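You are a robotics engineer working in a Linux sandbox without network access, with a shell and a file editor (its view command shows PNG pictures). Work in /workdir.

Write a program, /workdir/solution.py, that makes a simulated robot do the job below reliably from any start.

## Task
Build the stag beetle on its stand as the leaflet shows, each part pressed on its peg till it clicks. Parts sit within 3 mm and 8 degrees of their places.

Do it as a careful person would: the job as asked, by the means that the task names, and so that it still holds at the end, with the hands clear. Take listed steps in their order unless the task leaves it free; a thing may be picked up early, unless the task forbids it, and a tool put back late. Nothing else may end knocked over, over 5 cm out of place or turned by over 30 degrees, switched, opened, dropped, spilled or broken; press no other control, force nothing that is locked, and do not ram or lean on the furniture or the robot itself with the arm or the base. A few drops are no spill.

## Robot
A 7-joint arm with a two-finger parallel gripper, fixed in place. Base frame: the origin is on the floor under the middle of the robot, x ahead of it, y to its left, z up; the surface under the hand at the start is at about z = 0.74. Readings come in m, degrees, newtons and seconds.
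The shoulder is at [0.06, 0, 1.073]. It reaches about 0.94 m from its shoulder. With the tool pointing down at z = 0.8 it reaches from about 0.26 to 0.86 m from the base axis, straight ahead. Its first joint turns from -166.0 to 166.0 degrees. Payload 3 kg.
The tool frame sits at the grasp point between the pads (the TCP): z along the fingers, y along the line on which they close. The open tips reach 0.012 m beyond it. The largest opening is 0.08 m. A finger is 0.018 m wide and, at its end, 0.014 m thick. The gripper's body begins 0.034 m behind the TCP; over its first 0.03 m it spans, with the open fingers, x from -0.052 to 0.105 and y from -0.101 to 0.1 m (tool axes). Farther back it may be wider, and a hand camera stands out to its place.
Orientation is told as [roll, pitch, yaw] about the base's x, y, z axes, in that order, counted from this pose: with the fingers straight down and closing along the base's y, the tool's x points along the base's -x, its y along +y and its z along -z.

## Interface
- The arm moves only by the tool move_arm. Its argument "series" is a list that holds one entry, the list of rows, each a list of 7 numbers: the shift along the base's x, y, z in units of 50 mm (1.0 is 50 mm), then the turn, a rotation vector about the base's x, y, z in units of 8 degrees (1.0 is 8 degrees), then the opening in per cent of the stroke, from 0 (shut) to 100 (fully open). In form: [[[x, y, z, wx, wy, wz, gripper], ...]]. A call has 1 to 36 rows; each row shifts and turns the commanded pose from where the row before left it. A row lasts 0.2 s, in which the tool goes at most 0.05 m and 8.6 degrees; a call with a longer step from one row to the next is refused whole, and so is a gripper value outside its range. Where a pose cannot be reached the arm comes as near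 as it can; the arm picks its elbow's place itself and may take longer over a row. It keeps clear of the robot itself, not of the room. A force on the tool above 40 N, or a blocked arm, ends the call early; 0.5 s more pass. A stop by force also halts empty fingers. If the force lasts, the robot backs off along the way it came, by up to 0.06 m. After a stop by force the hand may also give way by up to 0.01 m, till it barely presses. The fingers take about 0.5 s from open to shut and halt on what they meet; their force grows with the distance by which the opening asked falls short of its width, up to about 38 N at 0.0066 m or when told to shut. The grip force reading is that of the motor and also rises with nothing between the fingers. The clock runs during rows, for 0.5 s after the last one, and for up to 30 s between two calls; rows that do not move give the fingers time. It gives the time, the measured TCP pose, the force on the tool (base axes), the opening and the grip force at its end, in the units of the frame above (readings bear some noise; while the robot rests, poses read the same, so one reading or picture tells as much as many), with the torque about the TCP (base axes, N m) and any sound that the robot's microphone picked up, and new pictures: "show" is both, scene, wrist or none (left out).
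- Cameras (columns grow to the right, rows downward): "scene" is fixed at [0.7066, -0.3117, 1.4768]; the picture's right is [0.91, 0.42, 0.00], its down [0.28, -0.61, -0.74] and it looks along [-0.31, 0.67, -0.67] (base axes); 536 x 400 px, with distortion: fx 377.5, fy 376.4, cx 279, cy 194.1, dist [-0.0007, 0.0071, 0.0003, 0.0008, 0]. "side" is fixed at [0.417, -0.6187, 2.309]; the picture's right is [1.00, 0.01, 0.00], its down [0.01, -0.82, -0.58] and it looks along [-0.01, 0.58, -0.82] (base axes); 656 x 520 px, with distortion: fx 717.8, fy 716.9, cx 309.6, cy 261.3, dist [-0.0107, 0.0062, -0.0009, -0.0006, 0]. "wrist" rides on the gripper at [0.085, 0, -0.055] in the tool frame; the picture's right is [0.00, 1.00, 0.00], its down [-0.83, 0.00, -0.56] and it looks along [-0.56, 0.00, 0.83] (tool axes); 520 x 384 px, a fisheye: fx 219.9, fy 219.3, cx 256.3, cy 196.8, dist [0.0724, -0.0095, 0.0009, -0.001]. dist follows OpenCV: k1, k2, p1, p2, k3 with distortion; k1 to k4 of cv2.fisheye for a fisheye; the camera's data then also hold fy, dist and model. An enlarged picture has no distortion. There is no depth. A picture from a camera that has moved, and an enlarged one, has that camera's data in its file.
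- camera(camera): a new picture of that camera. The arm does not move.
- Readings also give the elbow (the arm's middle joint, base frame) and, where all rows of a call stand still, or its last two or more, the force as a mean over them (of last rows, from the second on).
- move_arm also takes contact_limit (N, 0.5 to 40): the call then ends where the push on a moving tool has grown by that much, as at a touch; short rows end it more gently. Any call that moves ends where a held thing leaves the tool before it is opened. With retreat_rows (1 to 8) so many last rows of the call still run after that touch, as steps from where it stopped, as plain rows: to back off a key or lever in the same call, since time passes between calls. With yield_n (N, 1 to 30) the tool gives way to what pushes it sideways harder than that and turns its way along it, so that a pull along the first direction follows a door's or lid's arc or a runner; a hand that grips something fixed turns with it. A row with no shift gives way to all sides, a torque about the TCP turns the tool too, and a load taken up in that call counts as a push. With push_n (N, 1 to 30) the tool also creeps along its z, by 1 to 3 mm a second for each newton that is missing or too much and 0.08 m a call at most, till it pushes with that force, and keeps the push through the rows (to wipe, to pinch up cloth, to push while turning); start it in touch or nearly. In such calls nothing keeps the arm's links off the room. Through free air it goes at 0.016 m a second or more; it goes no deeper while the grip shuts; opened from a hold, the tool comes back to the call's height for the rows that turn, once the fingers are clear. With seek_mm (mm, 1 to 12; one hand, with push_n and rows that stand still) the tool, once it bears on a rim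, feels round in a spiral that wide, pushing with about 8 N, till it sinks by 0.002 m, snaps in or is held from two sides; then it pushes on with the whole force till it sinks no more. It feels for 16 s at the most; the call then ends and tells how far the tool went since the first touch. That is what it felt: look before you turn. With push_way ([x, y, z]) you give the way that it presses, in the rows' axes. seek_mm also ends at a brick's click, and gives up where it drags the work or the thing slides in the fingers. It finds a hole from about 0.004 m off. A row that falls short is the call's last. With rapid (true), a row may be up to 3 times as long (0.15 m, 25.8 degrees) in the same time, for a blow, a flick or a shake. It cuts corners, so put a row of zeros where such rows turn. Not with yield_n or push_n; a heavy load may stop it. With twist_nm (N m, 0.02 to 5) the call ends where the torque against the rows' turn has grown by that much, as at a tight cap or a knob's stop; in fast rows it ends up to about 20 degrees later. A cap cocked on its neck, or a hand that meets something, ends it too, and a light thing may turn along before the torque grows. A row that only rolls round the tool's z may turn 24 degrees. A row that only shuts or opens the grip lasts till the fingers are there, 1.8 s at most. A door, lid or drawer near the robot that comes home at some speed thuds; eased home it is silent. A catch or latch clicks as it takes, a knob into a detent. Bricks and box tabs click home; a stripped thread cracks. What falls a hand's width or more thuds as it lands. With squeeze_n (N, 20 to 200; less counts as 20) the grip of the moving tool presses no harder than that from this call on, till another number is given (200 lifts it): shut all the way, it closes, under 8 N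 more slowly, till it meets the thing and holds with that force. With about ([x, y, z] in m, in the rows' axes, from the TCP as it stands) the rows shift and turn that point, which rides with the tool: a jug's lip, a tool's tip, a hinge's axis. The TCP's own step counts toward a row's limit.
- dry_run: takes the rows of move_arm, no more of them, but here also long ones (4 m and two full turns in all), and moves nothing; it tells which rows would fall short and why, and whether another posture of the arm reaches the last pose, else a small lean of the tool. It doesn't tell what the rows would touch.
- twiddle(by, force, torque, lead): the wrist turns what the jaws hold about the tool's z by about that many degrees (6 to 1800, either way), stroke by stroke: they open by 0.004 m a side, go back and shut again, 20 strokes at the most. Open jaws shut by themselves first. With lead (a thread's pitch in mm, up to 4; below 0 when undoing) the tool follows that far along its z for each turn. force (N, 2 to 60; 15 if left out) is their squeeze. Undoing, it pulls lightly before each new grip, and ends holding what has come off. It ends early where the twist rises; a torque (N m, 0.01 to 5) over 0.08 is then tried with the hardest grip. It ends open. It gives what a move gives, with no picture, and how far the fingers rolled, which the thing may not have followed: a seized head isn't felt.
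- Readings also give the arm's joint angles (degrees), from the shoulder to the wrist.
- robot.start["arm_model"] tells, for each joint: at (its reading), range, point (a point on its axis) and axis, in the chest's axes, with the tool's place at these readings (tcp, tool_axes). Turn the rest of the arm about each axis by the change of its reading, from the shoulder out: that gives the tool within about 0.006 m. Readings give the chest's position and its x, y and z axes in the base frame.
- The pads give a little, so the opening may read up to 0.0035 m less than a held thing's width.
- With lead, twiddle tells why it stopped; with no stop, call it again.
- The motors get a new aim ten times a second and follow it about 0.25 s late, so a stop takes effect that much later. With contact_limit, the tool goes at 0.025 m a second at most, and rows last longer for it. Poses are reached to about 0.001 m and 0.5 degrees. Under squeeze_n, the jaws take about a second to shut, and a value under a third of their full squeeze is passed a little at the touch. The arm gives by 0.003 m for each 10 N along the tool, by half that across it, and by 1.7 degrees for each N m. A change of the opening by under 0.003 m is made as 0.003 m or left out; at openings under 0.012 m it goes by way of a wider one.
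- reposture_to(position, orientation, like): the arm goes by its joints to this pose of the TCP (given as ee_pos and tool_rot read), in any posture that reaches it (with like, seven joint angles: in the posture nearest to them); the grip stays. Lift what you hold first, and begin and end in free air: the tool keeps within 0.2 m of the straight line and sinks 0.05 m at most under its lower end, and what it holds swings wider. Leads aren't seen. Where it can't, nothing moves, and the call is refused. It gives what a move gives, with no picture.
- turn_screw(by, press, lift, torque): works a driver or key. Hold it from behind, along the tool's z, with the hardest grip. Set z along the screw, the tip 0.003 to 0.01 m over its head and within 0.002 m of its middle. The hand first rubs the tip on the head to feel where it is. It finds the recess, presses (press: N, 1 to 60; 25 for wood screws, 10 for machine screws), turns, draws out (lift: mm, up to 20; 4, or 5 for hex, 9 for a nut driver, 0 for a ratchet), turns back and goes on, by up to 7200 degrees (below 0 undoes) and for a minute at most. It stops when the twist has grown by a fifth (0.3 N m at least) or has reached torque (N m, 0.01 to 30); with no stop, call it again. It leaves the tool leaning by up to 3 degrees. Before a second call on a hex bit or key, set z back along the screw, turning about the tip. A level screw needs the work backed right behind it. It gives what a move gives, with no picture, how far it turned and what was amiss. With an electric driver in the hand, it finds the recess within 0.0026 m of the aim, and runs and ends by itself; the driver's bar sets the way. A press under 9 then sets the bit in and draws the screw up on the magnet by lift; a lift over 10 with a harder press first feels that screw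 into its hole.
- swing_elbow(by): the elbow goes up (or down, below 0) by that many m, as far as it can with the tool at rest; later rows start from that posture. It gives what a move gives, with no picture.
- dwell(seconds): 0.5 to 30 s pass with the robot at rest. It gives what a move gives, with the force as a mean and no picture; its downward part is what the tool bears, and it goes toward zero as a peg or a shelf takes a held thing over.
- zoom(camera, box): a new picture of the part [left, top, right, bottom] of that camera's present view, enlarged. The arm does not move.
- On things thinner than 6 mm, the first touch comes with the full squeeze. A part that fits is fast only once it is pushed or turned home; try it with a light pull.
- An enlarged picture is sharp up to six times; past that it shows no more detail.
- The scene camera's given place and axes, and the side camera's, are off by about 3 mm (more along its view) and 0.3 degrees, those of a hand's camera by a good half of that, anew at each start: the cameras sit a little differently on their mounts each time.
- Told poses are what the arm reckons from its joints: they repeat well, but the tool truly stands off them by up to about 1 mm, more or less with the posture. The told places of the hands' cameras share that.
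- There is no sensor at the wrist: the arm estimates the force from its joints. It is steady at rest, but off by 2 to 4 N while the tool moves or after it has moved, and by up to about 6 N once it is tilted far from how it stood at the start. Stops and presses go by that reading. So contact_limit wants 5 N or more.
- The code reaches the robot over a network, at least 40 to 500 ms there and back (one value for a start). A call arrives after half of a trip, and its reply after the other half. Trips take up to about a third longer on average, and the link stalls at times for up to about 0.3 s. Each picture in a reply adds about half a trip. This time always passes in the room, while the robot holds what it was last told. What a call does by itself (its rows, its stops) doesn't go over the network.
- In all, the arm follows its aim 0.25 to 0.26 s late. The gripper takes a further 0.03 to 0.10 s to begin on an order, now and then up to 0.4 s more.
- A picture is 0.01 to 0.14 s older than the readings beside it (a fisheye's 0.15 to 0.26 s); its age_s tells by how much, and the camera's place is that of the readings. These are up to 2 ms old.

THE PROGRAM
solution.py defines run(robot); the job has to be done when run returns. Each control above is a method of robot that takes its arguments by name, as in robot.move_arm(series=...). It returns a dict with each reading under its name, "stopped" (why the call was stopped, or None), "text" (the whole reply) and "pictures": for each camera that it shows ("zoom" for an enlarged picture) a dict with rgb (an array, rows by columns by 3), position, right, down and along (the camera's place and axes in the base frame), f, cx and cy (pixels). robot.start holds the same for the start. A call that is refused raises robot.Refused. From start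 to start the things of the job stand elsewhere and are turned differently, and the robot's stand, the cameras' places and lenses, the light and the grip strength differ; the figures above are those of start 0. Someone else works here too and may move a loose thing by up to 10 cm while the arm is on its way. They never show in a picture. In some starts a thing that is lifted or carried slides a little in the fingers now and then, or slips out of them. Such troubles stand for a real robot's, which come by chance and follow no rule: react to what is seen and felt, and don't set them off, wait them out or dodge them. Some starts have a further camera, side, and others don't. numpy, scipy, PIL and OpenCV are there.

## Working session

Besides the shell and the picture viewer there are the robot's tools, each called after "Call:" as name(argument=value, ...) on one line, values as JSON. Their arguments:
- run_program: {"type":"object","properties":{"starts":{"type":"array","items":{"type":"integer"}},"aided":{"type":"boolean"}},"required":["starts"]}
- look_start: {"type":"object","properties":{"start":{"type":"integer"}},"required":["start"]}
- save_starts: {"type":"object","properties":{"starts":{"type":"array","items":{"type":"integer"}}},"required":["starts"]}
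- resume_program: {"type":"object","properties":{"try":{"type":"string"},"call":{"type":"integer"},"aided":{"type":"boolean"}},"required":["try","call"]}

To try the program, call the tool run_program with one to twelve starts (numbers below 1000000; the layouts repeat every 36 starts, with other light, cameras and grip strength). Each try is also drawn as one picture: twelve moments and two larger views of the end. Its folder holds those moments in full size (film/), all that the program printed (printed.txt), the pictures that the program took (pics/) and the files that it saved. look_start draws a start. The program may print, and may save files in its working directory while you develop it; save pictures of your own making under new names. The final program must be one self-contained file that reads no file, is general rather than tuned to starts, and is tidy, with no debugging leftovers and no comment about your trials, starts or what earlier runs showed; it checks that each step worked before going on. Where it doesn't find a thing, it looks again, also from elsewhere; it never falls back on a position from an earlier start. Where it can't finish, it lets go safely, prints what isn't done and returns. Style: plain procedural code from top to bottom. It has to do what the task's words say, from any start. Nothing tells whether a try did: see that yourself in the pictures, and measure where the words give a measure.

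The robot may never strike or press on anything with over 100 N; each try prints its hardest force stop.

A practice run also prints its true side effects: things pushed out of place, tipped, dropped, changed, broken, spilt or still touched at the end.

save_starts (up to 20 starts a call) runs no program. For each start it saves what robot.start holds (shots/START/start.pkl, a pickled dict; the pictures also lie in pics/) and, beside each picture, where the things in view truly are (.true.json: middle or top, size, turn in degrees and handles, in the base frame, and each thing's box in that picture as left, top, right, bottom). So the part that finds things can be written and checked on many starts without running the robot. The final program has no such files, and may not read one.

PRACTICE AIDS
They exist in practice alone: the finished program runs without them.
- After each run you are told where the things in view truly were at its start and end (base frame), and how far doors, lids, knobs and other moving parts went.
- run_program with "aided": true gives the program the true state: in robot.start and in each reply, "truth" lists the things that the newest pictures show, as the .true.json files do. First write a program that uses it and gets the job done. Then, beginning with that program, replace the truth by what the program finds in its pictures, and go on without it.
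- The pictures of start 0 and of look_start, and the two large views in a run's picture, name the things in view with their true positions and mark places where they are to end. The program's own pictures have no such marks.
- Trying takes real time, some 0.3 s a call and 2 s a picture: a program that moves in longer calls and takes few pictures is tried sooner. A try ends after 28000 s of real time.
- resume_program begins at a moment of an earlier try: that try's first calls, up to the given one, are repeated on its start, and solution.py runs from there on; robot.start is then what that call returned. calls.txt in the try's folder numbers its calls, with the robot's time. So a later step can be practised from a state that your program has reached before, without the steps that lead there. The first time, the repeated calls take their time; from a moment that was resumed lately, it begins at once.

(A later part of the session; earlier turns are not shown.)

```bash
cd /workdir && cat src/f_x_fallen.py src/g_plan.py
```

```text
# ---------------------------------------------------------------- finding a part that has fallen

CELL = 4
SPIRAL = np.arange(2500)
DIRECTIONS = Rotation.from_euler("yz", np.c_[np.arccos(np.linspace(-1, 1, 2500)), 2.39996 * SPIRAL]).apply((0, 0, 1))
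NEIGHBOURS = KDTree(DIRECTIONS).query(DIRECTIONS, 20)[1]


def resting_directions(name):
    """For each of the part's directions that may point down as it's let go, the one that does when it lies still."""
    hulls = [ConvexHull(s["corners"]) for s in SHAPES[name]]
    centre = np.average([h.points.mean(0) for h in hulls], axis=0, weights=[h.volume for h in hulls])
    height = ((np.vstack([h.points for h in hulls]) - centre) @ DIRECTIONS.T).max(0)
    end = NEIGHBOURS[SPIRAL, height[NEIGHBOURS].argmin(1)]
    for _ in range(8):
        end = end[end]
    return DIRECTIONS[end]


def painted_skin(name, chance):
    """Points strewn over a part's outside, about its middle, with their normals and their colours' numbers."""
    rows = []
    for s in SHAPES[name]:
        points = surface_points([s], 1.5)
        for other in SHAPES[name]:
            if other is not s:
                points = points[(points @ other["planes"][:, :3].T + other["planes"][:, 3]).max(1) > 0.05]
        if s["colour"] in PAINTS:
            normals = s["planes"][(points @ s["planes"][:, :3].T + s["planes"][:, 3]).argmax(1), :3]
            rows += [(*p, *n, list(PAINTS).index(s["colour"])) for p, n in zip(points - middle_of(name), normals)]
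    rows = chance.permutation(rows)
    return rows[:, :3], rows[:, 3:6], rows[:, 6].astype(int)


def evidence(view, colours, scene, mat):
    """For each colour, a coarse picture that is above zero where it shows and no known thing explains it.

    The rarer one of the part's colours is, the more it counts. With the pictures come the known things' distances.
    """
    t = tones(cv2.resize(view["rgb"], None, fx=1 / CELL, fy=1 / CELL, interpolation=cv2.INTER_AREA), view["white"])
    pixels = (plane_grid(np.arange(t.shape[1]), np.arange(t.shape[0]))[..., :2] + 0.5) * CELL - 0.5
    depth, shown = (a.reshape(t.shape[:2]) for a in first_hit(view, pixels.reshape(-1, 2), scene))
    alike = np.array([np.minimum(likeness(t, colour) / 0.4, 1) for colour in PAINTS])
    known = np.max([a * ndimage.binary_dilation(shown == c, np.ones((3, 3))) for a, c in zip(alike, PAINTS)], axis=0)
    share = np.bincount(colours, minlength=len(PAINTS))[:, None, None] / len(colours)
    own = (alike * (share > 0)).max(0)
    ground = ground_behind(view, pixels.reshape(-1, 2), mat).reshape(pixels.shape)
    weight = (1 - known) * np.where((abs(ground - (0, 20)) < (445, 200)).all(-1), 1, 0.15)
    return np.minimum(1.6 * own - 1, 0) + weight * (0.3 * own + 0.7 * alike / np.sqrt(share + 0.03)), depth


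def evidence_at(view, maps, points, colours):
    """The evidence for its colour behind each point, none where a known thing hides it, and its cell's number."""
    value, depth = maps
    pixels = project(view, points)
    u, v = np.moveaxis((pixels / CELL).astype(int).clip(0, np.array(depth.shape[::-1]) - 1), -1, 0)
    seen = in_picture(view, pixels) & (np.linalg.norm(points - view["pose"][:3, 3], axis=-1) < depth[v, u] + 3)
    return value[colours, v, u] * seen, v * depth.shape[1] + u


def likely_poses(job, name, views, point):
    """Poses around a point in which the part's outside covers the most evidence, found by trial and error."""
    chance, table = np.random.default_rng(len(job["failed"])), job["mat"][2, 3]
    scene = [(other, T) for other, T in job["poses"].items() if other != name and other not in job["lost"]]
    body, normals, colours = painted_skin(name, chance)
    maps = [evidence(view, colours, scene + view["fingers"], job["mat"]) for view in views]
    corners = body[ConvexHull(body).vertices]

    def rate(turns, places, count):
        """Lifts the places out of the table, and gives each pose's score."""
        places[:, 2] = np.maximum(places[:, 2], table - (turns[:, 2] @ corners.T).min(1))
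        points, total = body[:count] @ turns.transpose(0, 2, 1) + places[:, None], 0
        for view, m in zip(views, maps):
            value, cells = evidence_at(view, m, points, colours[:count])
            facing = np.einsum("ni,nij->nj", view["pose"][:3, 3] - places, turns) @ normals[:count].T > 0
            cells = np.where(facing, cells, -1)
            order = cells.argsort(1)
            fresh = np.diff(np.take_along_axis(cells, order, 1), prepend=-1) > 0
            total = total + (np.take_along_axis(value, order, 1) * fresh).sum(1)
        return total

    space = np.vstack([plane_grid(np.arange(-150, 151, 3), np.arange(-150, 151, 3), z).reshape(-1, 3)
                       for z in range(3, 100, 4)]) + (*point[:2], table)
    odds = np.exp(8 * np.mean([evidence_at(view, m, space, np.bincount(colours).argmax())[0]
                               for view, m in zip(views, maps)], axis=0))
    odds *= np.exp(-np.linalg.norm((space - point)[:, :2], axis=1) / 30)
    rests = np.array([Rotation.align_vectors([(0, 0, -1)], [down])[0].as_matrix()
                      for down in np.unique(resting_directions(name), axis=0)])
    turns = np.vstack([rests[chance.integers(len(rests), size=8000)], Rotation.random(8000, chance).as_matrix(),
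                       Rotation.from_rotvec(chance.normal(0, 0.3, (8000, 3))).as_matrix()])
    turns = Rotation.from_euler("z", chance.uniform(0, 7, (len(turns), 1))).as_matrix() @ turns
    places = space[chance.choice(len(space), len(turns), p=odds / odds.sum())]
    places -= np.einsum("nij,nj->ni", turns, body[chance.integers(len(body), size=len(turns))])
    scores = rate(turns, places, 100)
    for keep, count, sizes in ((700, 250, np.geomspace(9, 2.5, 36)), (150, 1500, np.geomspace(4, 0.7, 60))):
        best = np.argsort(-scores)[:keep]
        turns, places = turns[best], places[best]
        scores = rate(turns, places, count)
        for size in sizes:
            steps = chance.normal(0, size, (2, keep, 3)) * (chance.random((2, keep, 3)) < 0.5)
            trial = Rotation.from_rotvec(steps[0] * 1.5 / radius_of(name)).as_matrix() @ turns, places + steps[1]
            new = rate(*trial, count)
            better = new > scores
            turns[better], places[better], scores[better] = trial[0][better], trial[1][better], new[better]
    poses, outlines = [], []
    for k in np.argsort(-scores):
        placed = corners @ turns[k].T + places[k]
        if all(np.linalg.norm(placed - other, axis=1).mean() > 6 for other in outlines):
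            outlines.append(placed)
            poses.append(twist(places[k], Rotation.from_matrix(turns[k]).as_rotvec(True)) @ pose(*-middle_of(name)))
    return poses


def could_lie(job, name, T):
    """Whether a part at this pose would rest on something, without being sunk in it."""
    body = apply(T, SURFACES[name][::4])
    sunk, gaps = body[:, 2] < job["mat"][2, 3] - 4, [body[:, 2].min() - job["mat"][2, 3]]
    for other, U in around(job, name, T):
        local = apply(inverse(U), body)
        outside = np.min([(local @ s["planes"][:, :3].T + s["planes"][:, 3]).max(1) for s in SHAPES[other]], axis=0)
        sunk |= outside < -2
        gaps.append(outside.min())
    return sunk.mean() < 0.06 and min(gaps) < 7


def distance_between(name, T, U):
    """How far a part's points move on average from one pose to another."""
    return np.linalg.norm(apply(T - U, SURFACES[name][::40]), axis=1).mean()


def seek(job, name, views, point):
    """The best score and pose for a part that may lie any way round, on the table or on other things."""
    def fitted(T, coarse):
        return refit(views, name, T, around(job, name, T), T @ pose(*middle_of(name)), (4, 4, 4, 12, 12, 12),
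                     (3, 3, 3, 12, 12, 12) if coarse > 1 else None, coarse)

    def nudged(view, T):
        return refit([view], name, T, around(job, name, T), pose(*T[:3, 3]), (1, 1, 0.01, 0.01, 0.01, 0.01))

    def rated(T, exact=False):
        scenes = [(view, name, nudged(view, T) if exact else T, around(job, name, T) + view["fingers"])
                  for view in views]
        in_sight = sum(edge_share(*s)[1] for s in scenes) / (sum(edge_share(*s[:3])[1] for s in scenes) + 1)
        refuted = sum(other == name and distance_between(name, T, U) < 5 for other, U in job["refuted"])
        trust = min(in_sight / 0.7, 1) * could_lie(job, name, T) * 0.9 ** refuted
        return np.mean([agreement(*s) for s in scenes]) * trust, T

    fits = sorted((rated(fitted(T, 2)) for T in likely_poses(job, name, views, point)[:40]), key=lambda fit: -fit[0])
    fits = [rated(fitted(T, 1), True) for _, T in fits[:6]]
    known = {other: T for other, T in job["poses"].items() if other not in [name, *job["lost"]]}
    flat = [pose(*T[:2, 3], job["mat"][2, 3], yaw_of(T)) for _, T in fits if tilt_of(T) < 25]
    for T in flat + list(recognise(views[:1], job["mat"], [name], known).values()):
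        score, T = rated(readable(views, name, settle(views, name, T, around(job, name, T), 4)), True)
        fits.append((1.1 * score, T))
    return max(fits, key=lambda fit: fit[0])


# ---------------------------------------------------------------- choosing grips and places

# In a part's frame: the pads' middle (x, y), the fingertips' height, the pads' heading and the width between them.
FITTING_GRIPS = {
    "hind leg": [(-3.5, 0, 7, 0, 14)], "middle leg": [(-1, 0, 7, 0, 14)], "front leg": [(-2, 0, 7, 0, 14)],
    "jaw": [(0, -2.5, 7, 90, 14)], "feeler": [(0.3, 0, 7, 0, 14)], "wing": [(20, 2.2, 3, 5.2, 6.5)],
    "wing case": [(-0.5, 0, 2.5, 0, 14)], "thorax": [(0, -2, 12.5, 90, 55.4), (0, 13, 19.5, 90, 38.6)],
    "abdomen": [(0, 2.3, 5, 90, 47.5)], "head": [(0, 9.5, 13.8, 0, 35)], "neck shield": [(0, -0.5, 14, 90, 61)],
    "name plate": [(0, 0, 3, 90, 63.6)]}
# Grips that only serve to lay a part somewhere else.
SPARE_GRIPS = {
    "hind leg": [(18.5, -10.9, 1.2, -30.5, 12), (-3.5, 0, 1.2, 0, 14), (42, -44, 1.2, -79, 7)],
    "middle leg": [(21, -1.2, 1.2, -3.8, 12), (-1, 0, 1.2, 0, 14), (54, -18.5, 1.2, -53, 7)],
    "front leg": [(19.5, 5.3, 1.2, 15.5, 12), (-2, 0, 1.2, 0, 14), (45, 28.5, 1.2, 65, 7)],
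    "jaw": [(0, -2.5, 1.2, 90, 14), (7.5, 16, 1.2, 56, 11.5)],
    "feeler": [(17.3, 6.9, 1.2, 21.8, 4.6), (26.8, 29, 1.2, 82, 10)],
    "wing": [(-3, 0, 2.8, 0, 14), (52, 3.7, 2.8, -4, 6)],
    "wing case": [(58, 8, 2, 8, 39.5), (58, 8, 2, 28, 43), (58, 8, 2, -12, 43), (80, 10, 2, 6, 36)],
    "thorax": [(0, 1, 8, 0, 47.5), (0, 1, 8, 90, 55.4)],
    "abdomen": [(0, -5, 4, 0, 60), (0, -1, 4, 60, 53), (0, -1, 4, 120, 53), (0, -4, 4, 30, 60), (0, -4, 4, 150, 60)],
    "head": [(0, 9.5, 8, 0, 35), (0, 9.5, 8, 20, 47), (0, 9.5, 8, -20, 47), (0, 6.5, 8, 90, 77.2)],
    "neck shield": [(0, -0.5, 8, 0, 31), (0, -0.5, 8, 20, 37), (0, -0.5, 8, -20, 37), (0, -0.5, 8, 90, 61)],
    "name plate": [(0, 0, 2, 0, 17.7)]}
STAND_GRIPS = {"stand": [(0, -95, 19.2, 90, 16)]}
# Spots on a part's top on which the shut fingertips can press; the first lies over the socket.
TOUCHES = {
    "hind leg": [(-1, 0, 11), (21.6, -12.7, 12.2), (44, -54, 8)],
    "middle leg": [(-1, 0, 11), (23.7, -1.4, 12), (58, -24, 8)],
    "front leg": [(-1, 0, 11), (20.4, 5.5, 12.7), (48, 35, 8.3)],
    "jaw": [(0, -1, 11), (15, 30, 11.8), (16, 52, 10.1), (9, 64.5, 7.6)], "feeler": [(0, 0, 11), (26.3, 29, 6.4)],
    "wing": [(-1, 0, 11), (70, -18, 1.8), (96, -21, 1.8), (48, -21, 1.8), (75, -32, 1.8)],
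    "wing case": [(-1, 0, 11), (58, 8, 16), (55, -1, 14.5), (61, 17, 14.5), (80, 11, 14.5)],
    "thorax": [(0, 14, 38.7)], "abdomen": [(0, -4, 22)], "head": [(0, 4.5, 24)], "neck shield": [(0, -0.5, 27)],
    "name plate": [(0, 0, 15.2), (-22, 0, 15.2), (22, 0, 15.2)]}
# The parts that leave the fingers no room to press them while they are held: the height at which they're let go.
LET_GO = {"wing": 1.0, **{kind: 4.3 for kind in LIMB_PEGS}}


def kind_of(name):
    return name.replace("left ", "").replace("right ", "")


def grips_of(name, table):
    """The tool's poses in the part's frame for the table's grips, either way round and leaning."""
    grips, left = [], name.startswith("left")
    hub_hidden = table is FITTING_GRIPS and name not in MIDDLE_PARTS
    for rank, (x, y, tips, heading, width) in enumerate(table[kind_of(name)]):
        x, heading = (-x, 180 - heading) if left else (x, heading)
        opening = np.clip(width + 9, 13, 80)
        for flip in (0, 180):
            for lean in range(-16, 41, 8):
                tip = pose(x, y, tips + 9 * abs(np.sin(np.radians(lean))), heading + flip) @ pose(x=-0.15 * lean)
                T = tip @ hand_pose(0, 0, 0, 0, lean) @ pose(z=-12)
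                own = apply(inverse(T), SURFACES[name][::1 + 3 * (name == "stand")])
                if min(box_gap(own, box) for box in HAND + finger_boxes(width + 2, opening)) > 0:
                    grips.append({"pose": T, "width": width, "opening": opening, "key": (name, x, y, heading + flip),
                                  "cost": 3 * rank + 0.5 * abs(lean) + (flip / 12 if hub_hidden else 0)})
    return grips


def firm_spots(name, T):
    """The spots of the table above on a part that lies upright at this pose."""
    return apply(T, np.multiply(TOUCHES[kind_of(name)], (-1 if name.startswith("left") else 1, 1, 1)))


def top_spots(name, T):
    """Spots all over the top of a part that lies any way round, from its middle outwards."""
    body, spots = apply(T, SURFACES[name]), []
    for point in sorted(body[::20], key=lambda p: np.linalg.norm(p - body.mean(0))):
        top = max(near(body, point, 3), key=lambda p: p[2])
        if all(np.linalg.norm(top - spot) > 14 for spot in spots):
            spots.append(top)
    return spots[:8]


def touches_of(name, T, spots, yaw):
    """Like grips, the tool's poses at which the shut fingertips or their lower edge lie on the spots."""
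    touches, body = [], apply(T, SURFACES[name])
    for (k, spot), heading, lean in product(enumerate(spots), range(0, 360, 10), (-30, -20, -10, 0, 12, 26, 38, 46)):
        U = hand_pose(*spot, yaw + heading, lean) @ pose(9 * np.sign(lean), 0, -12)
        own = apply(inverse(U), near(body, spot, 40))
        over = -min(box_gap(own, box) for box in [(-9, 9, -14, 14, -34, 12)] + finger_boxes(0, 0)[1:3])
        if over < 0.8:
            touches.append({"pose": inverse(T) @ U, "width": 0, "opening": 0, "key": (name, k, heading // 90, -1),
                            "cost": abs(lean) + 8 * max(over, 0) + 2 * k})
    return touches


def pinch_lines(name):
    """Frames whose y axes run through two sides of the part that face each other, with the widths between those."""
    lines = []
    for s, shift in product([s for s in SHAPES[name] if s["radius"] > 7],
                            ((0, 0, -0.23), (0, 0, 0), (-0.38, 0, -0.1), (0.38, 0, -0.1))):
        size = np.ptp(s["corners"], axis=0)
        centre = s["middle"] + size * shift * (size[0] > 50, 1, 1)
        for turn in [(0, 0, yaw) for yaw in range(0, 180, 10)] + [(90, 0, 0)]:
            frame, ends = twist(centre, turn), []
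            for planes in (other["planes"] for other in SHAPES[name]):
                slope = planes[:, :3] @ frame[:3, 1] + 1e-9
                reach = -(planes @ frame[:, 3]) / slope
                i, o = np.where(slope < 0, reach, -np.inf).argmax(), np.where(slope > 0, reach, np.inf).argmin()
                ends += [(reach[i], -slope[i]), (reach[o], slope[o])] if reach[i] < reach[o] else []
            (low, square_low), (high, square_high) = min(ends), max(ends)
            frame = frame @ pose(y=(low + high) / 2)
            if min(square_low, square_high) > 0.99 and 4 < high - low < 72 and not any(
                    np.linalg.norm((frame - F)[:3, 3]) < 3 and abs(frame[:3, 1] @ F[:3, 1]) > 0.99 for F, _ in lines):
                lines.append((frame, high - low))
    return lines


def loose_grips(job, name, T):
    """Grips for a part that lies any way round. A level hand turns a tilted part as it shuts, to the settled pose."""
    grips, leans = [], (-30, -23, -15, 0, 15, 30, 44)
    for (k, (frame, width)), side, lean, level in product(enumerate(pinch_lines(name)), (1, -1), leans, (0, 1)):
        x, y, z = side * (T @ frame)[:3, 1]
        slope = np.degrees(np.arcsin(np.clip(z, -1, 1)))
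        opening = np.clip(width + 9 + level * abs(slope) / 7, 13, 80)
        hand, square = (hand_pose(*(T @ frame)[:3, 3], np.degrees(np.arctan2(-x, y)), lean, roll)
                        for roll in (slope * (1 - level), slope))
        cost = np.linalg.norm(frame[:3, 3] - middle_of(name)) / 8 + 60 / width + abs(lean) / 8 + abs(slope) / 3
        for depth, aside in product((6, 3, 0), (0, -5, 5)) if 10 * level <= abs(slope) < 34 + 18 * level else ():
            U, settled = (H @ pose(aside, 0, depth - 12) for H in (hand, square))
            if apply(U, box_corners(finger_boxes(width, opening)))[:, 2].min() > job["mat"][2, 3] + 0.8:
                own = apply(inverse(U) @ T, SURFACES[name][::2])
                if min(box_gap(own, box) for box in HAND + finger_boxes(max(opening - 6.5, width + 2.5), opening)) > 0:
                    grips.append({"pose": inverse(T) @ U, "settled": inverse(T) @ settled, "width": width,
                                  "opening": opening, "key": (name, k, side, level),
                                  "cost": cost + abs(aside) / 2 + (6 - depth) ** 2 / 3 + 30 * level})
                    break
    return grips + [{**g, "settled": g["pose"]} for g in all_grips(name)
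                    if abs((T @ g["pose"])[2, 1]) < 0.5 and tilt_of(T) < 35
                    and apply(T @ g["pose"], box_corners(finger_boxes(0, g["opening"])))[:, 2].min() > job["mat"][2, 3]]


def releases(job, name, grips):
    """The grips, each with the pose over the origin in which it would best let the part go to come to rest upright."""
    tilts = np.degrees(np.arccos(-np.c_[resting_directions(name)[:, 2], DIRECTIONS[:, 2]]))
    outcome = (0.6 * tilts[:, 0] + 35 * (tilts[:, 0] > 20) + 0.3 * tilts[:, 1])[NEIGHBOURS].mean(1)
    angles = list(product(range(-30, 101, 10), range(-50, 51, 10)))
    hands = np.array([hand_pose(0, 0, 0, 0, lean, roll) for lean, roll in angles])
    awkward = np.array([abs(lean) / 8 + abs(roll) / 5 for lean, roll in angles])
    chosen = []
    for grip in grips:
        parts = hands @ inverse(grip["settled"])
        hanging = 1 - (parts[:, 2, :3] @ SURFACES[name][::3].T).min(1) - parts[:, 2, 3]
        corners = np.vstack([HAND_CORNERS, box_corners(finger_boxes(0, letting_go(grip)))])
        margins = np.where(np.arange(len(corners)) < len(HAND_CORNERS), 5, 1.5)
        height = np.maximum((margins - hands[:, 2, :3] @ corners.T).max(1), hanging)
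        cost = outcome[(-parts[:, 2, :3] @ DIRECTIONS.T).argmax(1)] + awkward + 0.9 * (height - hanging) + height / 8
        k = cost.argmin()
        chosen.append({**grip, "cost": grip["cost"] + cost[k], "release": raised(parts[k], height[k])})
    return chosen


def letting_go(grip):
    """The opening at which a part falls clear of the fingers."""
    return min(grip["width"] + 20, 80)


def strain(job, T, narrowest, widest, points):
    """How tight it is for the arm to come straight down to a pose: 0 with room to spare, infinite with none."""
    _, span, last_joint = posture(T)
    spare = min((709 - span) / 3, (160 - abs(last_joint + 45)) / 1.5)
    fingers = finger_boxes(narrowest, widest)
    beside = points[points[:, 2] > apply(T, box_corners(fingers))[:, 2].min() + (1.0 if widest == 0 else -0.7)]
    for dz in (0, 15, 35, 55):
        U = backed(T, dz)
        if not reachable(U):
            return np.inf
        spare = min(spare, 2 * boxes_gap(job, U, fingers, beside) - 1.5)
        spare = min(spare, hand_gap(job, U, points) - 4) if spare > 0 else spare
        if spare <= 0:
            return np.inf
    return 3 * max(0, 8 - spare)


def placing_grips(job, name, stand, points):
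    """The grips with which the part can be set on its peg, with the cost of doing so, the cheapest first."""
    seat = raised(stand @ SEATS[name], LET_GO.get(kind_of(name), 0) + 1.5)
    points = near(points, seat[:3, 3], 380)
    grips = [{**g, "cost": g["cost"] + strain(job, seat @ g["pose"], g["width"], g["width"] + 4, points)}
             for g in grips_of(name, FITTING_GRIPS)]
    return sorted((g for g in grips if np.isfinite(g["cost"])), key=lambda g: g["cost"])


def best_grip(job, name, T, grips, points, ends=()):
    """The cheapest of the grips for which there is room with the thing at this pose and the end poses, or None."""
    points = near(points, T[:3, 3], 450)
    best, least = None, np.inf
    for grip in sorted(grips, key=lambda g: g["cost"]):
        cost = grip["cost"] + sum(37 if key == grip["key"] else 12 * (key[:2] == grip["key"][:2])
                                  for key in job["failed"])
        for U in (T, *ends):
            if cost < least:
                cost += strain(job, U @ grip["pose"], grip["width"], grip["opening"], points)
        if cost < least:
            best, least = grip, cost
    return best


def lifting_grip(job, name, T, grips, points):
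    """The best grip, unless something hangs over the part."""
    body = apply(T, SURFACES[name][::5])
    above = near(points[points[:, 2] > max(T[2, 3] + 28, body[:, 2].max())], body.mean(0), 90)
    if len(above) and KDTree(above[:, :2]).query(body[:, :2])[0].min() < 2:
        return None
    return best_grip(job, name, T, grips, points)


def all_grips(name):
    return grips_of(name, SPARE_GRIPS) + grips_of(name, FITTING_GRIPS)


def beetle_points(job, name):
    """Points on the parts that go on the stand before this one."""
    return np.vstack([np.zeros((0, 3))] + [apply(job["poses"]["stand"] @ SEATS[part], SURFACES[part][::3])
                                           for part in ORDER[:ORDER.index(name)]])


def floor_gaps(job, bodies, points):
    """How far each of the bodies' points in the mat's frame keeps from the other points, as seen from above."""
    def cells(p):
        return (p[..., 1] + 300).astype(int).clip(0, 599), (p[..., 0] + 700).astype(int).clip(0, 1399)

    ground = np.ones((600, 1400), np.uint8)
    ground[cells(apply(inverse(job["mat"]), points))] = 0
    return cv2.distanceTransform(ground, cv2.DIST_L2, 3)[cells(bodies)]


def free_spot(job, name, T, grip, next_grips, later):
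    """A pose like T over the mat to which the grip can take the part, and where one of the next grips works.

    A tilted part also needs the room into which it falls.
    """
    mat, points, body = job["mat"], obstacles(job, [name]), apply(T, SURFACES[name][::12])
    foot, upright = pose(*body[body[:, 2].argmin()]), pose(yaw=yaw_of(T)) @ inverse(twist(turn=rotation_of(T)))
    body = np.vstack([body, apply(foot @ upright @ inverse(foot), body)])
    middle = np.r_[body.mean(0)[:2], mat[2, 3]]
    places = plane_grid(np.arange(-400, 401, 20), np.arange(-130, 131, 20)).reshape(-1, 3)
    far = np.linalg.norm(apply(mat, places) - SHOULDER, axis=1)
    way = np.linalg.norm(apply(mat, places) - middle, axis=1)
    spots = []
    for turn in range(-180, 180, 20):
        U = pose(yaw=turn - yaw_of(mat)) @ pose(*-middle)
        bodies = places[:, None] + apply(U, body)
        gap = np.minimum(floor_gaps(job, bodies, later).min(1), ((425, 155) - abs(bodies[..., :2])).min((1, 2)))
        outwards = (apply(mat, places) - SHOULDER)[:, :2] @ (mat @ U @ T @ grip["pose"])[:2, 2] / far
        cost = way / 15 + abs(turn) / 15 + np.maximum(30 + tilt_of(T) / 2 - gap, 0) + np.maximum(far - 720, 0) / 4
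        cost += 60 * np.maximum(outwards - 0.3, 0)
        roomy = gap > 8 + tilt_of(T) / 4
        spots += [(c, mat @ pose(*place) @ U @ T) for c, place in zip(cost[roomy], places[roomy])]
    spots = [U for _, U in sorted(spots, key=lambda spot: spot[0])
             if reachable(U @ grip["pose"]) and reachable(fingers_down(raised(U @ grip["pose"], 60)))
             and any(reachable(U @ g["pose"]) for g in next_grips[:4])]
    for U in spots[:60] + spots[60::12]:
        if strain(job, U @ grip["pose"], grip["width"], grip["opening"], points) < 15 and any(
                strain(job, U @ g["pose"], g["width"], g["opening"], later) < 15 for g in next_grips[:4]):
            return U
    return None


def slides(job, name, T, points):
    """The free ways for a part along the mat, each as its length and two shifts from T, the shortest first."""
    mat = job["mat"]
    body, cells = apply(inverse(mat) @ T, SURFACES[name][::6]), plane_grid(np.arange(-25, 26), np.arange(-25, 26))
    heights = points[:, 2] - mat[2, 3]
    gaps = floor_gaps(job, body + 10 * cells[:, :, None],
                      points[(heights > body[:, 2].min() - 2) & (heights < body[:, 2].max() + 3)])
    crowding = (np.maximum(5 - gaps, 0) ** 2).sum(-1)
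    leaving = crowding < crowding[25, 25] * (1 - np.linalg.norm(cells, axis=-1) / 6)
    clear = gaps.min(-1) > np.clip(gaps[25, 25].min() - 0.5, 1, 5)
    low, high = np.minimum((-428, -158, 0) - body.min(0), 0), np.maximum((428, 158, 0) - body.max(0), 0)
    on_mat = ((10 * cells >= low) & (10 * cells <= high)).all(-1)
    free = {(x, y) for x, y, _ in cells[on_mat & (clear | leaving)]}

    def straight_from(start):
        for dx, dy in product((-1, 0, 1), repeat=2):
            x, y = start[0] + dx, start[1] + dy
            while (dx or dy) and (x, y) in free:
                yield x, y
                x, y = x + dx, y + dy

    ways = {}
    for corner in [(0, 0), *straight_from((0, 0))]:
        for end in straight_from(corner):
            length = 10 * (np.hypot(*corner) + np.hypot(*np.subtract(end, corner))) + 5 * any(corner)
            if length < ways.get(end, [np.inf])[0] and (length < 80 or end[0] % 2 == end[1] % 2 == 0):
                ways[end] = (length, *(mat[:3, :2] @ cell * 10 for cell in (corner, end)))
    return sorted(ways.values(), key=lambda way: way[0] + 0.2 * way[2] @ mat[:3, 1])


def usable_touches(job, name, T, spots, points):
    return [t for t in touches_of(name, T, spots, yaw_of(job["mat"]))
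            if np.isfinite(strain(job, T @ t["pose"], 0, 0, points))]


def free_drag(job, name, T, next_grips, later, longest=400):
    """A touch and two shifts through which it can drag the part to where one of the next grips works; or None."""
    points, later = near(obstacles(job, [name]), T[:3, 3], 600), near(later, T[:3, 3], 600)
    touches = usable_touches(job, name, T, firm_spots(name, T), points) if tilt_of(T) < 1 else []
    touches, tries = touches or usable_touches(job, name, T, top_spots(name, T), points), 0
    for length, corner, end in slides(job, name, T, points) if touches else ():
        goal = pose(*end) @ T
        grip = length <= longest and tries < 30 and lifting_grip(job, name, goal, next_grips, later)
        if grip and strain(job, goal @ grip["pose"], grip["width"], grip["opening"], later) < 9:
            path = [pose(*shift) @ T for shift in (end, corner, (corner + end) / 2, corner / 2)]
            touch, tries = best_grip(job, name, T, touches, points, path), tries + 1
            if touch:
                return touch, (corner, end)
    return None


def forced_drag(job, name, T):
    """For a part that lies on or is caught in other parts: a touch and a shift that should loosen it; or None."""
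    mat, points = job["mat"], near(obstacles(job, [name]), T[:3, 3], 450)
    shifts = np.vstack([disc(np.zeros(3), length) for length in (18, 40)])
    ways = apply(T, SURFACES[name][::6]) + shifts[:, None, None] * np.linspace(0, 1, 5)[:, None, None]
    rubbing = np.isfinite(KDTree(points).query(ways + (0, 0, 2), distance_upper_bound=2)[0]).mean((1, 2))
    ways = apply(inverse(mat), ways)
    outside = np.maximum(abs(ways[..., :2]) - (425, 155), 0).sum(-1).mean(2)
    clear = floor_gaps(job, ways, job["room"]).min(2).clip(0, 8)
    cost = 150 * rubbing + outside[:, -1] - floor_gaps(job, ways[:, -1], points).clip(0, 20).mean(1)
    cost += np.random.default_rng(len(job["failed"])).uniform(0, 6, len(cost))
    safe = (clear.min(1) >= clear[:, 0] - 1) & (outside[:, -1] <= outside[:, 0] + 1)
    touches = usable_touches(job, name, T, top_spots(name, T), points)
    for shift in shifts[safe][cost[safe].argsort()]:
        touch = best_grip(job, name, T, touches, points, [pose(*share * shift) @ T for share in (1, 0.65, 0.3)])
        if touch:
            return touch, (shift,)
    return None
```

```bash
cd /workdir && cat src/a_geom.py src/d_arm.py; cat dev_a.py dev_b.py
```

```text
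"""Builds the stag beetle on its stand. Lengths are in mm, angles in degrees, poses are 4x4 matrices."""
from contextlib import suppress
from itertools import product

import cv2
import numpy as np
from scipy import ndimage
from scipy.interpolate import CubicSpline
from scipy.spatial import ConvexHull, KDTree
from scipy.spatial.transform import Rotation
from scipy.stats import theilslopes


# ---------------------------------------------------------------- poses

def pose(x=0.0, y=0.0, z=0.0, yaw=0.0):
    c, s = np.cos(np.radians(yaw)), np.sin(np.radians(yaw))
    return np.array([[c, -s, 0, x], [s, c, 0, y], [0, 0, 1, z], [0, 0, 0, 1.0]])


def twist(shift=(0, 0, 0), turn=(0, 0, 0)):
    T = pose(*shift)
    T[:3, :3] = cv2.Rodrigues(np.radians(np.asarray(turn, float)))[0]
    return T


def inverse(T):
    return np.linalg.inv(T)


def apply(T, points):
    return np.asarray(points, float) @ T[:3, :3].T + T[:3, 3]


def rotation_of(T):
    return Rotation.from_matrix(T[:3, :3]).as_rotvec(degrees=True)


def yaw_of(T):
    return np.degrees(np.arctan2(T[1, 0] - T[0, 1], T[0, 0] + T[1, 1]))


def tilt_of(T):
    return np.degrees(np.arccos(np.clip(T[2, 2], -1, 1)))


def raised(T, dz):
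    return pose(0, 0, dz) @ T


def backed(T, distance):
    """A tool pose drawn back as steeply as it can be with the pads staying in their planes."""
    up = (0, 0, 1) - T[2, 1] * T[:3, 1]
    return pose(*distance * up / np.linalg.norm(up)) @ T


def wrap(angle):
    return (angle + 180) % 360 - 180


DOWN = np.diag([-1.0, 1.0, -1.0, 1.0])


def hand_pose(x, y, z, yaw, lean=0.0, roll=0.0):
    """Fingers down, the camera behind them as seen along yaw; lean tips the wrist ahead."""
    return pose(x, y, z, yaw) @ twist(turn=(roll, 0, 0)) @ twist(turn=(0, lean, 0)) @ DOWN


def fingers_down(T):
    return hand_pose(*T[:3, 3], yaw_of(T @ DOWN))


# ---------------------------------------------------------------- reach and room

TABLE = 740.0
SHOULDER = np.array([60.0, 0.0, 1073.0])
UPPER_ARM, FOREARM = 326.6, 392.8

# Boxes in the tool frame, as (x0, x1, y0, y1, z0, z1).
HAND = [(-19, 19, -101, 101, -70, -34), (-25, 25, -104, 104, -125, -70), (-33, 33, -90, 90, -145, -98),
        (-33, 33, -55, 55, -100, -70), (-52, -19, -17, 17, -80, -36), (72, 110, -14, 14, -85, -47),
        (25, 75, -6, 6, -100, -62), (-46, 46, -22, 22, -280, -100), (-22, 22, -46, 46, -280, -100),
        (-37, 37, -37, 37, -280, -100)]


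def posture(T):
    """With the elbow up: the wrist's centre, its distance from the shoulder, and the last joint's angle.

    The distance is infinite where the hand would have to bend back beyond the forearm's line.
    """
    flange, down = apply(T, (0, 0, -207)), T[:3, 2]
    forearm = flange - SHOULDER
    for _ in range(3):
        out = forearm - (forearm @ down) * down
        out /= np.linalg.norm(out)
        wrist = flange - 88 * out
        span = np.linalg.norm(wrist - SHOULDER)
        line = (wrist - SHOULDER) / span
        up = np.array([0, 0, 1.0]) - line[2] * line
        bend = np.arccos(np.clip((FOREARM ** 2 + span ** 2 - UPPER_ARM ** 2) / (2 * FOREARM * span), -1, 1)) - 0.21
        forearm = np.cos(bend) * line - np.sin(bend) * up / np.linalg.norm(up)
        if forearm @ out < 0.1:
            span = np.inf
            break
    return wrist, span, wrap(np.degrees(np.arctan2(out @ T[:3, 1], -out @ T[:3, 0])) + 45) - 45


def reachable(T):
    _, span, last_joint = posture(T)
    return 208 < span < 706 and -203 < last_joint < 113


def box_gap(points, box):
    """The least distance of the points from a box; below zero where one is inside."""
    if not len(points):
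        return np.inf
    low, high = np.array(box[0::2]), np.array(box[1::2])
    out = np.maximum(low - points, points - high)
    gap = out.max(1)
    close = gap < gap.min() * 1.5
    return gap.min() if gap.min() <= 0 else np.linalg.norm(np.maximum(out[close], 0), axis=1).min()


def box_corners(boxes):
    return np.array([(x, y, z) for b in boxes for x in b[0:2] for y in b[2:4] for z in b[4:6]], float)


HAND_CORNERS = box_corners(HAND)


def finger_boxes(narrowest, widest):
    """The room that the fingers take between two openings."""
    a, b = narrowest / 2, widest / 2
    right = [(-9, 9, a, b + 14, -6, 12), (-10, 10, a, b + 20, -14, -6), (-11, 11, a, b + 26, -34, -14)]
    return right + [(x0, x1, -y1, -y0, z0, z1) for x0, x1, y0, y1, z0, z1 in right]


def things_as_points(job, without=()):
    return np.vstack([np.zeros((0, 3))] + [apply(T, SURFACES[name]) for name, T in job["poses"].items()
                                           if name not in without])


def obstacles(job, without=()):
    return np.vstack([things_as_points(job, without), job["room"]])


def near(points, middle, radius):
    return points[(abs(points[:, 0] - middle[0]) < radius) & (abs(points[:, 1] - middle[1]) < radius)]


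def hand_gap(job, T, points):
    """How far the hand and the wrist keep from the points, the wall and the table."""
    mat, wrist = job["mat"], posture(T)[0]
    corners = apply(T, HAND_CORNERS)
    points = points[points[:, 2] > min(corners[:, 2].min() - 25, wrist[2] - 90)]
    local = apply(inverse(T), near(points, apply(T, (0, 0, -120)), 230))
    local = local[(abs(local[:, :2]) < 135).all(1) & (local[:, 2] < -5) & (local[:, 2] > -310)]
    return min(min(box_gap(local, box) for box in HAND),
               np.linalg.norm((near(points, wrist, 140) - wrist) * (1, 1, 1.5), axis=1).min(initial=140) - 105,
               job["wall"] - apply(inverse(mat), corners)[:, 1].max(),
               job["wall"] - apply(inverse(mat), wrist)[1] - 105,
               min(corners[:, 2].min() + 3, wrist[2] - 70) - mat[2, 3])


def boxes_gap(job, T, boxes, points):
    """How far boxes in the tool frame keep from the points and the wall."""
    corners = apply(T, box_corners(boxes))
    points = points[((points > corners.min(0) - 20) & (points < corners.max(0) + 20)).all(1)]
    local = apply(inverse(T), points)
    return min(20, *(box_gap(local, box) for box in boxes),
               job["wall"] - apply(inverse(job["mat"]), corners)[:, 1].max())


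def has_room(job, T, narrowest, widest, points):
    fingers = finger_boxes(narrowest, widest)
    beside = points[points[:, 2] > apply(T, box_corners(fingers))[:, 2].min() + 1]
    return boxes_gap(job, T, fingers, beside) > 0 and hand_gap(job, T, points) > 1


# ---------------------------------------------------------------- moving

def note(job, reply):
    T = pose(*np.array(reply["ee_pos"]) * 1000)
    T[:3, :3] = Rotation.from_euler("xyz", reply["tool_rot"], degrees=True).as_matrix()
    job["tool"], job["width"], job["joints"] = T @ DOWN, reply["grip_width"] * 1000, reply["joint angles"]
    job["force"] = np.array(reply.get("mean force", reply["wrist_force"]))
    job["clicked"] |= "snap" in str(reply.get("heard", ""))


def between(A, B, step):
    """Poses from A to B, turning the way that the last joint allows."""
    ends = []
    for T in (A, B):
        upright = T @ DOWN
        yaw = yaw_of(upright)
        turned = np.degrees(np.arctan2(T[1, 3], T[0, 3] - SHOULDER[0])) - posture(T)[2]
        ends.append(np.r_[T[:3, 3], turned + wrap(yaw - turned), rotation_of(upright @ pose(yaw=-yaw))])
    a, b = ends
    n = int(np.ceil(max(np.linalg.norm((b - a)[:3]) / step, np.linalg.norm((b - a)[3:]) / 7.5)))
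    return [twist(v[:3], v[4:]) @ pose(yaw=v[3]) @ DOWN for v in np.linspace(a, b, n + 1)[1:]]


def move(job, targets, opening=None, rest=0, step=30.0, **options):
    """Goes through the poses and rests some rows. Tells whether nothing stopped the arm."""
    if opening is not None:
        job["opening"] = float(np.clip(opening, 0, 80))
    path = [job["aim"]]
    for target in targets:
        path += between(path[-1], target, step)
    path += path[-1:] * max(rest, len(path) == 1)
    rows = [[*map(float, (b - a)[:3, 3] / 50), *map(float, rotation_of(b @ inverse(a)) / 8), job["opening"] / 0.8]
            for a, b in zip(path, path[1:])]
    for first in range(0, len(rows), 36):
        reply = job["robot"].move_arm(series=[rows[first:first + 36]], **options)
        note(job, reply)
        if reply["stopped"] or "out of reach" in reply["text"]:
            job["aim"] = job["tool"]
            return False
    job["aim"] = path[-1]
    return True


def led(job, T):
    """The pose to ask for so that the tool, which trails its aim a little, comes to T."""
    return pose(*np.clip((job["aim"] - job["tool"])[:3, 3], (-3, -3, -4), 3)) @ T


def hug_ground(way, gap, under):
    """The way with each pose as low as leaves room there and at the poses next to it, under or over what juts out."""
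    heights = []
    for T in way:
        levels = TABLE + np.arange(6, 151, 6)
        wanted = min(gap(raised(T, levels[-1] - T[2, 3])) - 6, 15)
        change = next((z for z in (levels if under else levels[::-1])
                       if (gap(raised(T, z - T[2, 3])) > wanted) == under), levels[0])
        heights.append(change if under else change + 6)
    return [raised(T, z - T[2, 3]) for T, z in zip(way, ndimage.maximum_filter1d(heights, 3))]


def travel(job, target, opening=None, rest=2):
    """Goes to a pose by the shortest of a few routes that keeps clear of everything; with a part, low and gently."""
    points = np.vstack([things_as_points(job, [job["held"]])[::4], job["room"]])
    boxes, tree = finger_boxes(0, max(job["width"], opening or 0)), KDTree(points)

    def gap(T):
        least = min(hand_gap(job, T, points), boxes_gap(job, T, boxes, points), 3 * (712 - posture(T)[1]))
        if job["held"]:
            load = apply(T @ job["in hand"], SURFACES[job["held"]][::6])
            free = min(tree.query(load, distance_upper_bound=20)[0].min(), load[:, 2].min() - job["mat"][2, 3])
            least = min(least, 1.7 * (free - 2), job["wall"] - apply(inverse(job["mat"]), load)[:, 1].max())
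        return least

    def inwards(T, height, inset):
        x, y, z = apply(inverse(job["mat"]), T[:3, 3])
        place = apply(job["mat"], (np.clip(x, inset - 520, 520 - inset), min(y, 220 - inset), max(z, height)))
        return pose(*place - T[:3, 3]) @ (fingers_down(T) if inset > 130 else T)

    def poses_along(route, step):
        return [T for a, b in zip([job["aim"]] + route, route) for T in between(a, b, step)]

    if posture(target)[1] > 712 or not has_room(job, target, 0, job["width"] if opening is None else opening, points):
        return False
    first, last = gap(job["aim"]) - 1, gap(target) - 1
    ends = [fingers_down(raised(T, 40)) if tilt_of(T @ DOWN) > 52 else T for T in (job["aim"], target)]

    def routes():
        for height, inset in [(0, 0), (0, 130), (0, 220), (110, 0), (110, 130), (130, 220), (200, 130), (200, 260),
                              (300, 260)]:
            route = [ends[0], *(inwards(T, height, inset) for T in ends if height + inset), ends[1], target]
            if job["held"] and not height:
                for under in (True, False):
                    yield hug_ground([job["aim"]] + poses_along(route, 15), gap, under) + [target]
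            elif height or not inset:
                yield route

    best = (-np.inf, None)
    for route in routes():
        way, share = poses_along(route, 20), np.inf
        for k, T in enumerate(way):
            wanted = min(15, first + 2 * max(k - 2, 0), last + 2 * max(len(way) - k - 4, 0))
            share = min(share, 1 + (gap(T) - wanted) / max(wanted - 2, 2))
            if share <= best[0]:
                break
        if share > best[0]:
            best = (share, route)
        if share >= (0.5 if job["held"] else 1):
            break
    arrived = best[0] > 0 and move(job, best[1], opening, rest, 18 if job["held"] else 30)
    job["aim"] = job["tool"]
    return arrived


def home_pose(job):
    """A pose high over the front of the mat."""
    heading = np.degrees(np.arctan2(job["mat"][1, 3], job["mat"][0, 3]))
    return pose(yaw=heading) @ hand_pose(460, 0, TABLE + 260, 45)


def straighten_arm(job):
    """Brings the elbow back into the plane of the arm if it has strayed far out of it."""
    home = home_pose(job)
    if abs(job["joints"][2]) > 65 and (travel(job, home) or travel(job, home)):
        yaw = float(yaw_of(home @ DOWN))
        with suppress(job["robot"].Refused):
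            note(job, job["robot"].reposture_to(position=(home[:3, 3] / 1000).tolist(), orientation=[0, 0, yaw],
                                                like=[yaw - 45, 0, 0, 140, 0, 50, -45]))
            job["aim"] = job["tool"]


def wrist_view(job, T):
    return {**job["lens"], "pose": T @ job["mount"]}


def disc(middle, radius):
    ring = np.radians(np.arange(0, 360, 30))
    return middle + radius * np.c_[np.cos(ring), np.sin(ring), 0 * ring]


def photograph(job, points):
    """An enlarged picture from the hand's camera of the part of its view that holds the points."""
    pixels = project(wrist_view(job, job["tool"]), points)
    size = np.array(job["lens"]["rgb"].shape[1::-1])
    middle, half = (pixels.max(0) + pixels.min(0)) / 2, np.clip(np.ptp(pixels, axis=0) / 2, 44, 160)
    middle = np.clip(middle, 44, size - 44)
    box = np.r_[np.maximum(middle - half, 0), np.minimum(middle + half, size)]
    reply = job["robot"].zoom(camera="wrist", box=[int(v) for v in box])
    job["clicked"] |= "snap" in str(reply.get("heard", ""))
    view = view_of(reply["pictures"]["zoom"])
    view["pose"] = view["pose"] @ job["correction"]
    view["fingers"] = [("finger", job["tool"] @ pose(yaw=yaw) @ pose(y=job["width"] / 2)) for yaw in (0, 180)]
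    view["fingers"].append(("palm", job["tool"]))
    expose(view, job["cast"])
    return view


def look_at(job, point, radius, distance, yaw=None, slant=0.0):
    """Photographs a disc around a point from as near to straight above as there is room for."""
    straighten_arm(job)
    mat, yaw = job["mat"], yaw_of(job["aim"] @ DOWN) if yaw is None else yaw
    inward = np.r_[SHOULDER[:2] - point[:2], 0]
    sides = [inward / np.linalg.norm(inward), -mat[:3, 1]]
    half_angle = np.degrees(np.arctan(radius / distance))
    choices = []
    for turn in range(-180, 180, 20):
        for lean in (-10, 0, 10, 18, 26):
            T = hand_pose(0, 0, 0, yaw + turn, lean)
            eye = (T @ job["mount"])[:3, 3]
            for off in (0, 10, 20, 30, 40):
                for side in sides[:1 + (off > 0)]:
                    way = side * np.tan(np.radians(off)) + (0, 0, 1)
                    way = way - pose(yaw=yaw + turn)[:3, 0] * np.tan(np.radians(slant))
                    way /= np.linalg.norm(way)
                    x, y, z = -way @ (T @ job["mount"])[:3, :3]
                    if -46 + half_angle < np.degrees(np.arctan2(y, z)) < 13 - half_angle * 0.7 and abs(x) < 0.5:
                        cost = off + 0.12 * abs(turn) + 0.1 * abs(lean) + 10 * np.hypot(x, y)
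                        choices.append((cost, pose(*point + way * distance - eye) @ T))
    points = np.vstack([things_as_points(job, [job["held"]])[::4], job["room"]])
    tries = 0
    for _, T in sorted(choices, key=lambda c: c[0]):
        if (reachable(T) and hand_gap(job, T, points) > 20
                and boxes_gap(job, T, finger_boxes(0, 80), points) > 12):
            if travel(job, T):
                return photograph(job, disc(point, radius))
            tries += 1
            if tries == 4:
                break
    return None


import pickle, time as _time, sys as _sys, traceback as _tb
_LOG = open("trace.txt", "w"); _FITS = []; _J = {}; _T0 = _time.time()
def dlog(*a):
    print(*a, file=_LOG, flush=True)
def _r(a, n=1):
    return np.round(np.asarray(a, float), n).tolist()
class Spy:
    def __init__(self, robot):
        self._r = robot; self.start = robot.start; self.Refused = robot.Refused; self.n = _J.get("n", 0); self.truth = {}
    def __getattr__(self, name):
        def call(**kw):
            r = getattr(self._r, name)(**kw); self.n += 1
            f = _sys._getframe(1); chain = []
            while f and len(chain) < 4 and f.f_code.co_name != "run":
                if f.f_code.co_name not in ("move", "wrapped", "<listcomp>"): chain.append(f.f_code.co_name)
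                f = f.f_back
            s = f"#{self.n} {'' if name == 'move_arm' else name} {'<'.join(chain[:2])}"
            if "series" in kw: s += f" r{len(kw['series'][0])}" + "".join(f" {k[:1]}{v}" for k, v in kw.items() if k != "series")
            if "ee_pos" in r and name != "zoom":
                s += f" t{r['t']:.0f} p{_r(np.array(r['ee_pos']) * 1e3)} F{_r(r.get('mean force', r['wrist_force']), 0)} w{r['grip_width'] * 1e3:.1f}"
                if "travel" in chain: s += f" q{[int(q) for q in r['joint angles']]}"
            if r.get("heard"): s += f" HEARD {r['heard']}"
            if r["stopped"]: s += f" STOP {str(r['stopped'])[:70]}"
            if "out of reach" in r["text"]: s += " OUTOFREACH"
            for p in r.get("pictures", {}).values(): p["n"] = self.n
            for t in r.get("truth", []):
                now = (*np.round(np.array(t["centre"]) * 1e3).astype(int).tolist(), int(t["yaw"]), t["tilt"]); old = self.truth.get(t["name"], now)
                if np.abs(np.subtract(now, old)).max() > 1: s += f" [{t['name']} {now}]"
                if np.abs(np.subtract(now, old)).max() > 1 or t["name"] not in self.truth: self.truth[t["name"]] = now
            dlog(s.replace(", ", ","))
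            return r
        return call
def _light(v):
    return {k: x for k, x in v.items() if k not in ("rgb", "soft")}
def _wrap(fname, after=None, before=None):
    f = globals()[fname]
    def wrapped(*a, **k):
        if before: before(*a, **k)
        out = f(*a, **k)
        if after: after(out, *a, **k)
        return out
    globals()[fname] = wrapped
def _refit(out, views, name, T, others, pivot, spread, search=None, coarse=0):
    if coarse or spread[0] == 4 or spread == (1, 1, 0.01, 0.01, 0.01, 0.01): return
    D = inverse(pivot) @ out @ inverse(T) @ pivot
    _FITS.append(([_light(v) for v in views], name, T, others, pivot, spread, search, out, list(_J["job"]["fitted"])))
    dlog(f"    fit{len(_FITS) - 1} {name} {_r(D[:3, 3], 2)} {_r(rotation_of(D))} share {edge_share(views[-1], name, out, [*others, *views[-1]['fingers']])[0]:.2f}".replace(", ", ","))
def _work(job, name):
    _J["job"] = job
    dlog(f"== {name} real{_time.time() - _T0:.0f}s lost{sorted(job['lost'])} call{job['robot'].n}")
    pickle.dump({**job, "robot": None, "n": job["robot"].n}, open(f"job{job['robot'].n}.pkl", "wb")) if SAVE else 0
    pickle.dump(_FITS, open("fits.pkl", "wb"))
def _gr(job, name, grip, *a):
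    _J["job"] = job; U = grip["pose"] @ DOWN
    dlog(f"  {_sys._getframe(2).f_code.co_name}: {name} {tuple(_r(grip['key'][1:]))} lean{rotation_of(pose(yaw=-yaw_of(U)) @ U)[1]:.0f} cost{grip['cost']:.0f} at{_r(apply(inverse(job['mat']), apply(job['poses'][name], middle_of(name))), 0)}")
def _sight(out, job, name, radius, pitch=0):
    D = inverse(job["poses"]["stand"] @ SEATS[name]) @ job["tool"] @ job["in hand"]; G = job["in hand"] @ job["grip"]["pose"]
    dlog(f"    sight {bool(out)} rel{_r(D[:3, 3])}{_r(rotation_of(D))} grip{_r(G[:3, 3])}{_r(rotation_of(G))}".replace(", ", ","))
SAVE = True
_wrap("refit", _refit); _wrap("work_on", before=_work); _wrap("close_in", before=_gr); _wrap("sight", _sight); _wrap("measure_hold", lambda out, *a: dlog(f"    hold {out:.2f}"))
_wrap("survey", lambda out, job: dlog("survey", out, [n for n in ORDER if n not in job["poses"]], "table", _r(job["mat"][2, 3], 2), "corr", _r(job["correction"][:3, 3]), _r(rotation_of(job["correction"]), 2)))
_wrap("level_stand", lambda out, job, *a: dlog("    levels", _r(job["levels"][-1], 2), _r(job["mat"][2, 3], 2), "stand", _r(job["stand levels"][-1], 2), _r(job["poses"]["stand"][2, 3], 2)))
_wrap("look_over", lambda out, job, *p: dlog("  look_over lost", sorted(job["lost"])))
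_wrap("travel", lambda out, job, *a, **k: out or dlog("  TRAVEL FAILED"))
_wrap("lower_onto_peg", lambda out, *a: out or dlog("  LOWER FAILED"))
_wrap("seen_on_peg", lambda out, *a: out or dlog("  NOT SEEN ON PEG"))
_wrap("take_hold", lambda out, *a: out or dlog("  HOLD FAILED"))
_wrap("relocate", lambda out, job, name, g: dlog("  relocate", name, out))
def _lr(H):
    U = H @ DOWN; y = U[:3, 1]; roll = np.degrees(np.arcsin(y[2]))
    return round(rotation_of(twist(turn=(-roll, 0, 0)) @ pose(yaw=-np.degrees(np.arctan2(-y[0], y[1]))) @ U)[1]), round(roll)
_DROPS = []
def _seek(out, job, name, views, point):
    dlog(f"  seek {name} {out[0]:.2f} at{_r(apply(out[1], middle_of(name)), 0)} tilt{tilt_of(out[1]):.0f} truth{job['robot'].truth.get(name) or job['robot'].truth.get('beetle ' + name)}".replace(", ", ","))
    _DROPS.append((name, [_light(v) for v in views], {**job, "robot": None, "poses": dict(job["poses"]), "lost": set(job["lost"]), "fitted": list(job["fitted"])}, dict(job["robot"].truth)))
    pickle.dump(_DROPS, open("drops.pkl", "wb"))
_wrap("seek", _seek)
_wrap("set_upright", lambda out, job, name: out or dlog("  NO WAY TO SET UPRIGHT", name))
_wrap("lay_down", before=lambda job, spot: tilt_of(spot) > 1 and dlog(f"  tumble w{job['grip']['width']:.0f} from{_lr(job['source'] @ job['grip']['pose'])} to{_lr(spot @ job['grip']['pose'])} tilt{tilt_of(spot):.0f}".replace(", ", ",")))
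_wrap("forced_drag", lambda out, job, name, T: dlog("  FORCED", name, out and _r(out[1][0], 0)))
LIMIT = 99
def _limit(job, name):
    if len(job["fitted"]) >= _J.setdefault("first", len(job["fitted"])) + LIMIT: raise SystemError("limit")
_wrap("work_on", before=_limit)
RESUME = None
if RESUME:
    _J.update(pickle.load(open(RESUME, "rb")))
    def begin(robot):
        job = {"on peg": None, "misses": 0, "guesses": {}, "refuted": [], **_J, "robot": robot}; shape_stand(job["fitted"]); return job
    def survey(job):
        return True
    _find = find
    def find(job, name):
        return name in job["fitted"] or _find(job, name)
_run = globals().get("_run", run)
def run(robot):
    try:
        _run(Spy(robot))
    except Exception:
        dlog(_tb.format_exc()); print(_tb.format_exc()[-200:])
    pickle.dump(_FITS, open("fits.pkl", "wb")); dlog(f"end real{_time.time() - _T0:.0f}s")
```

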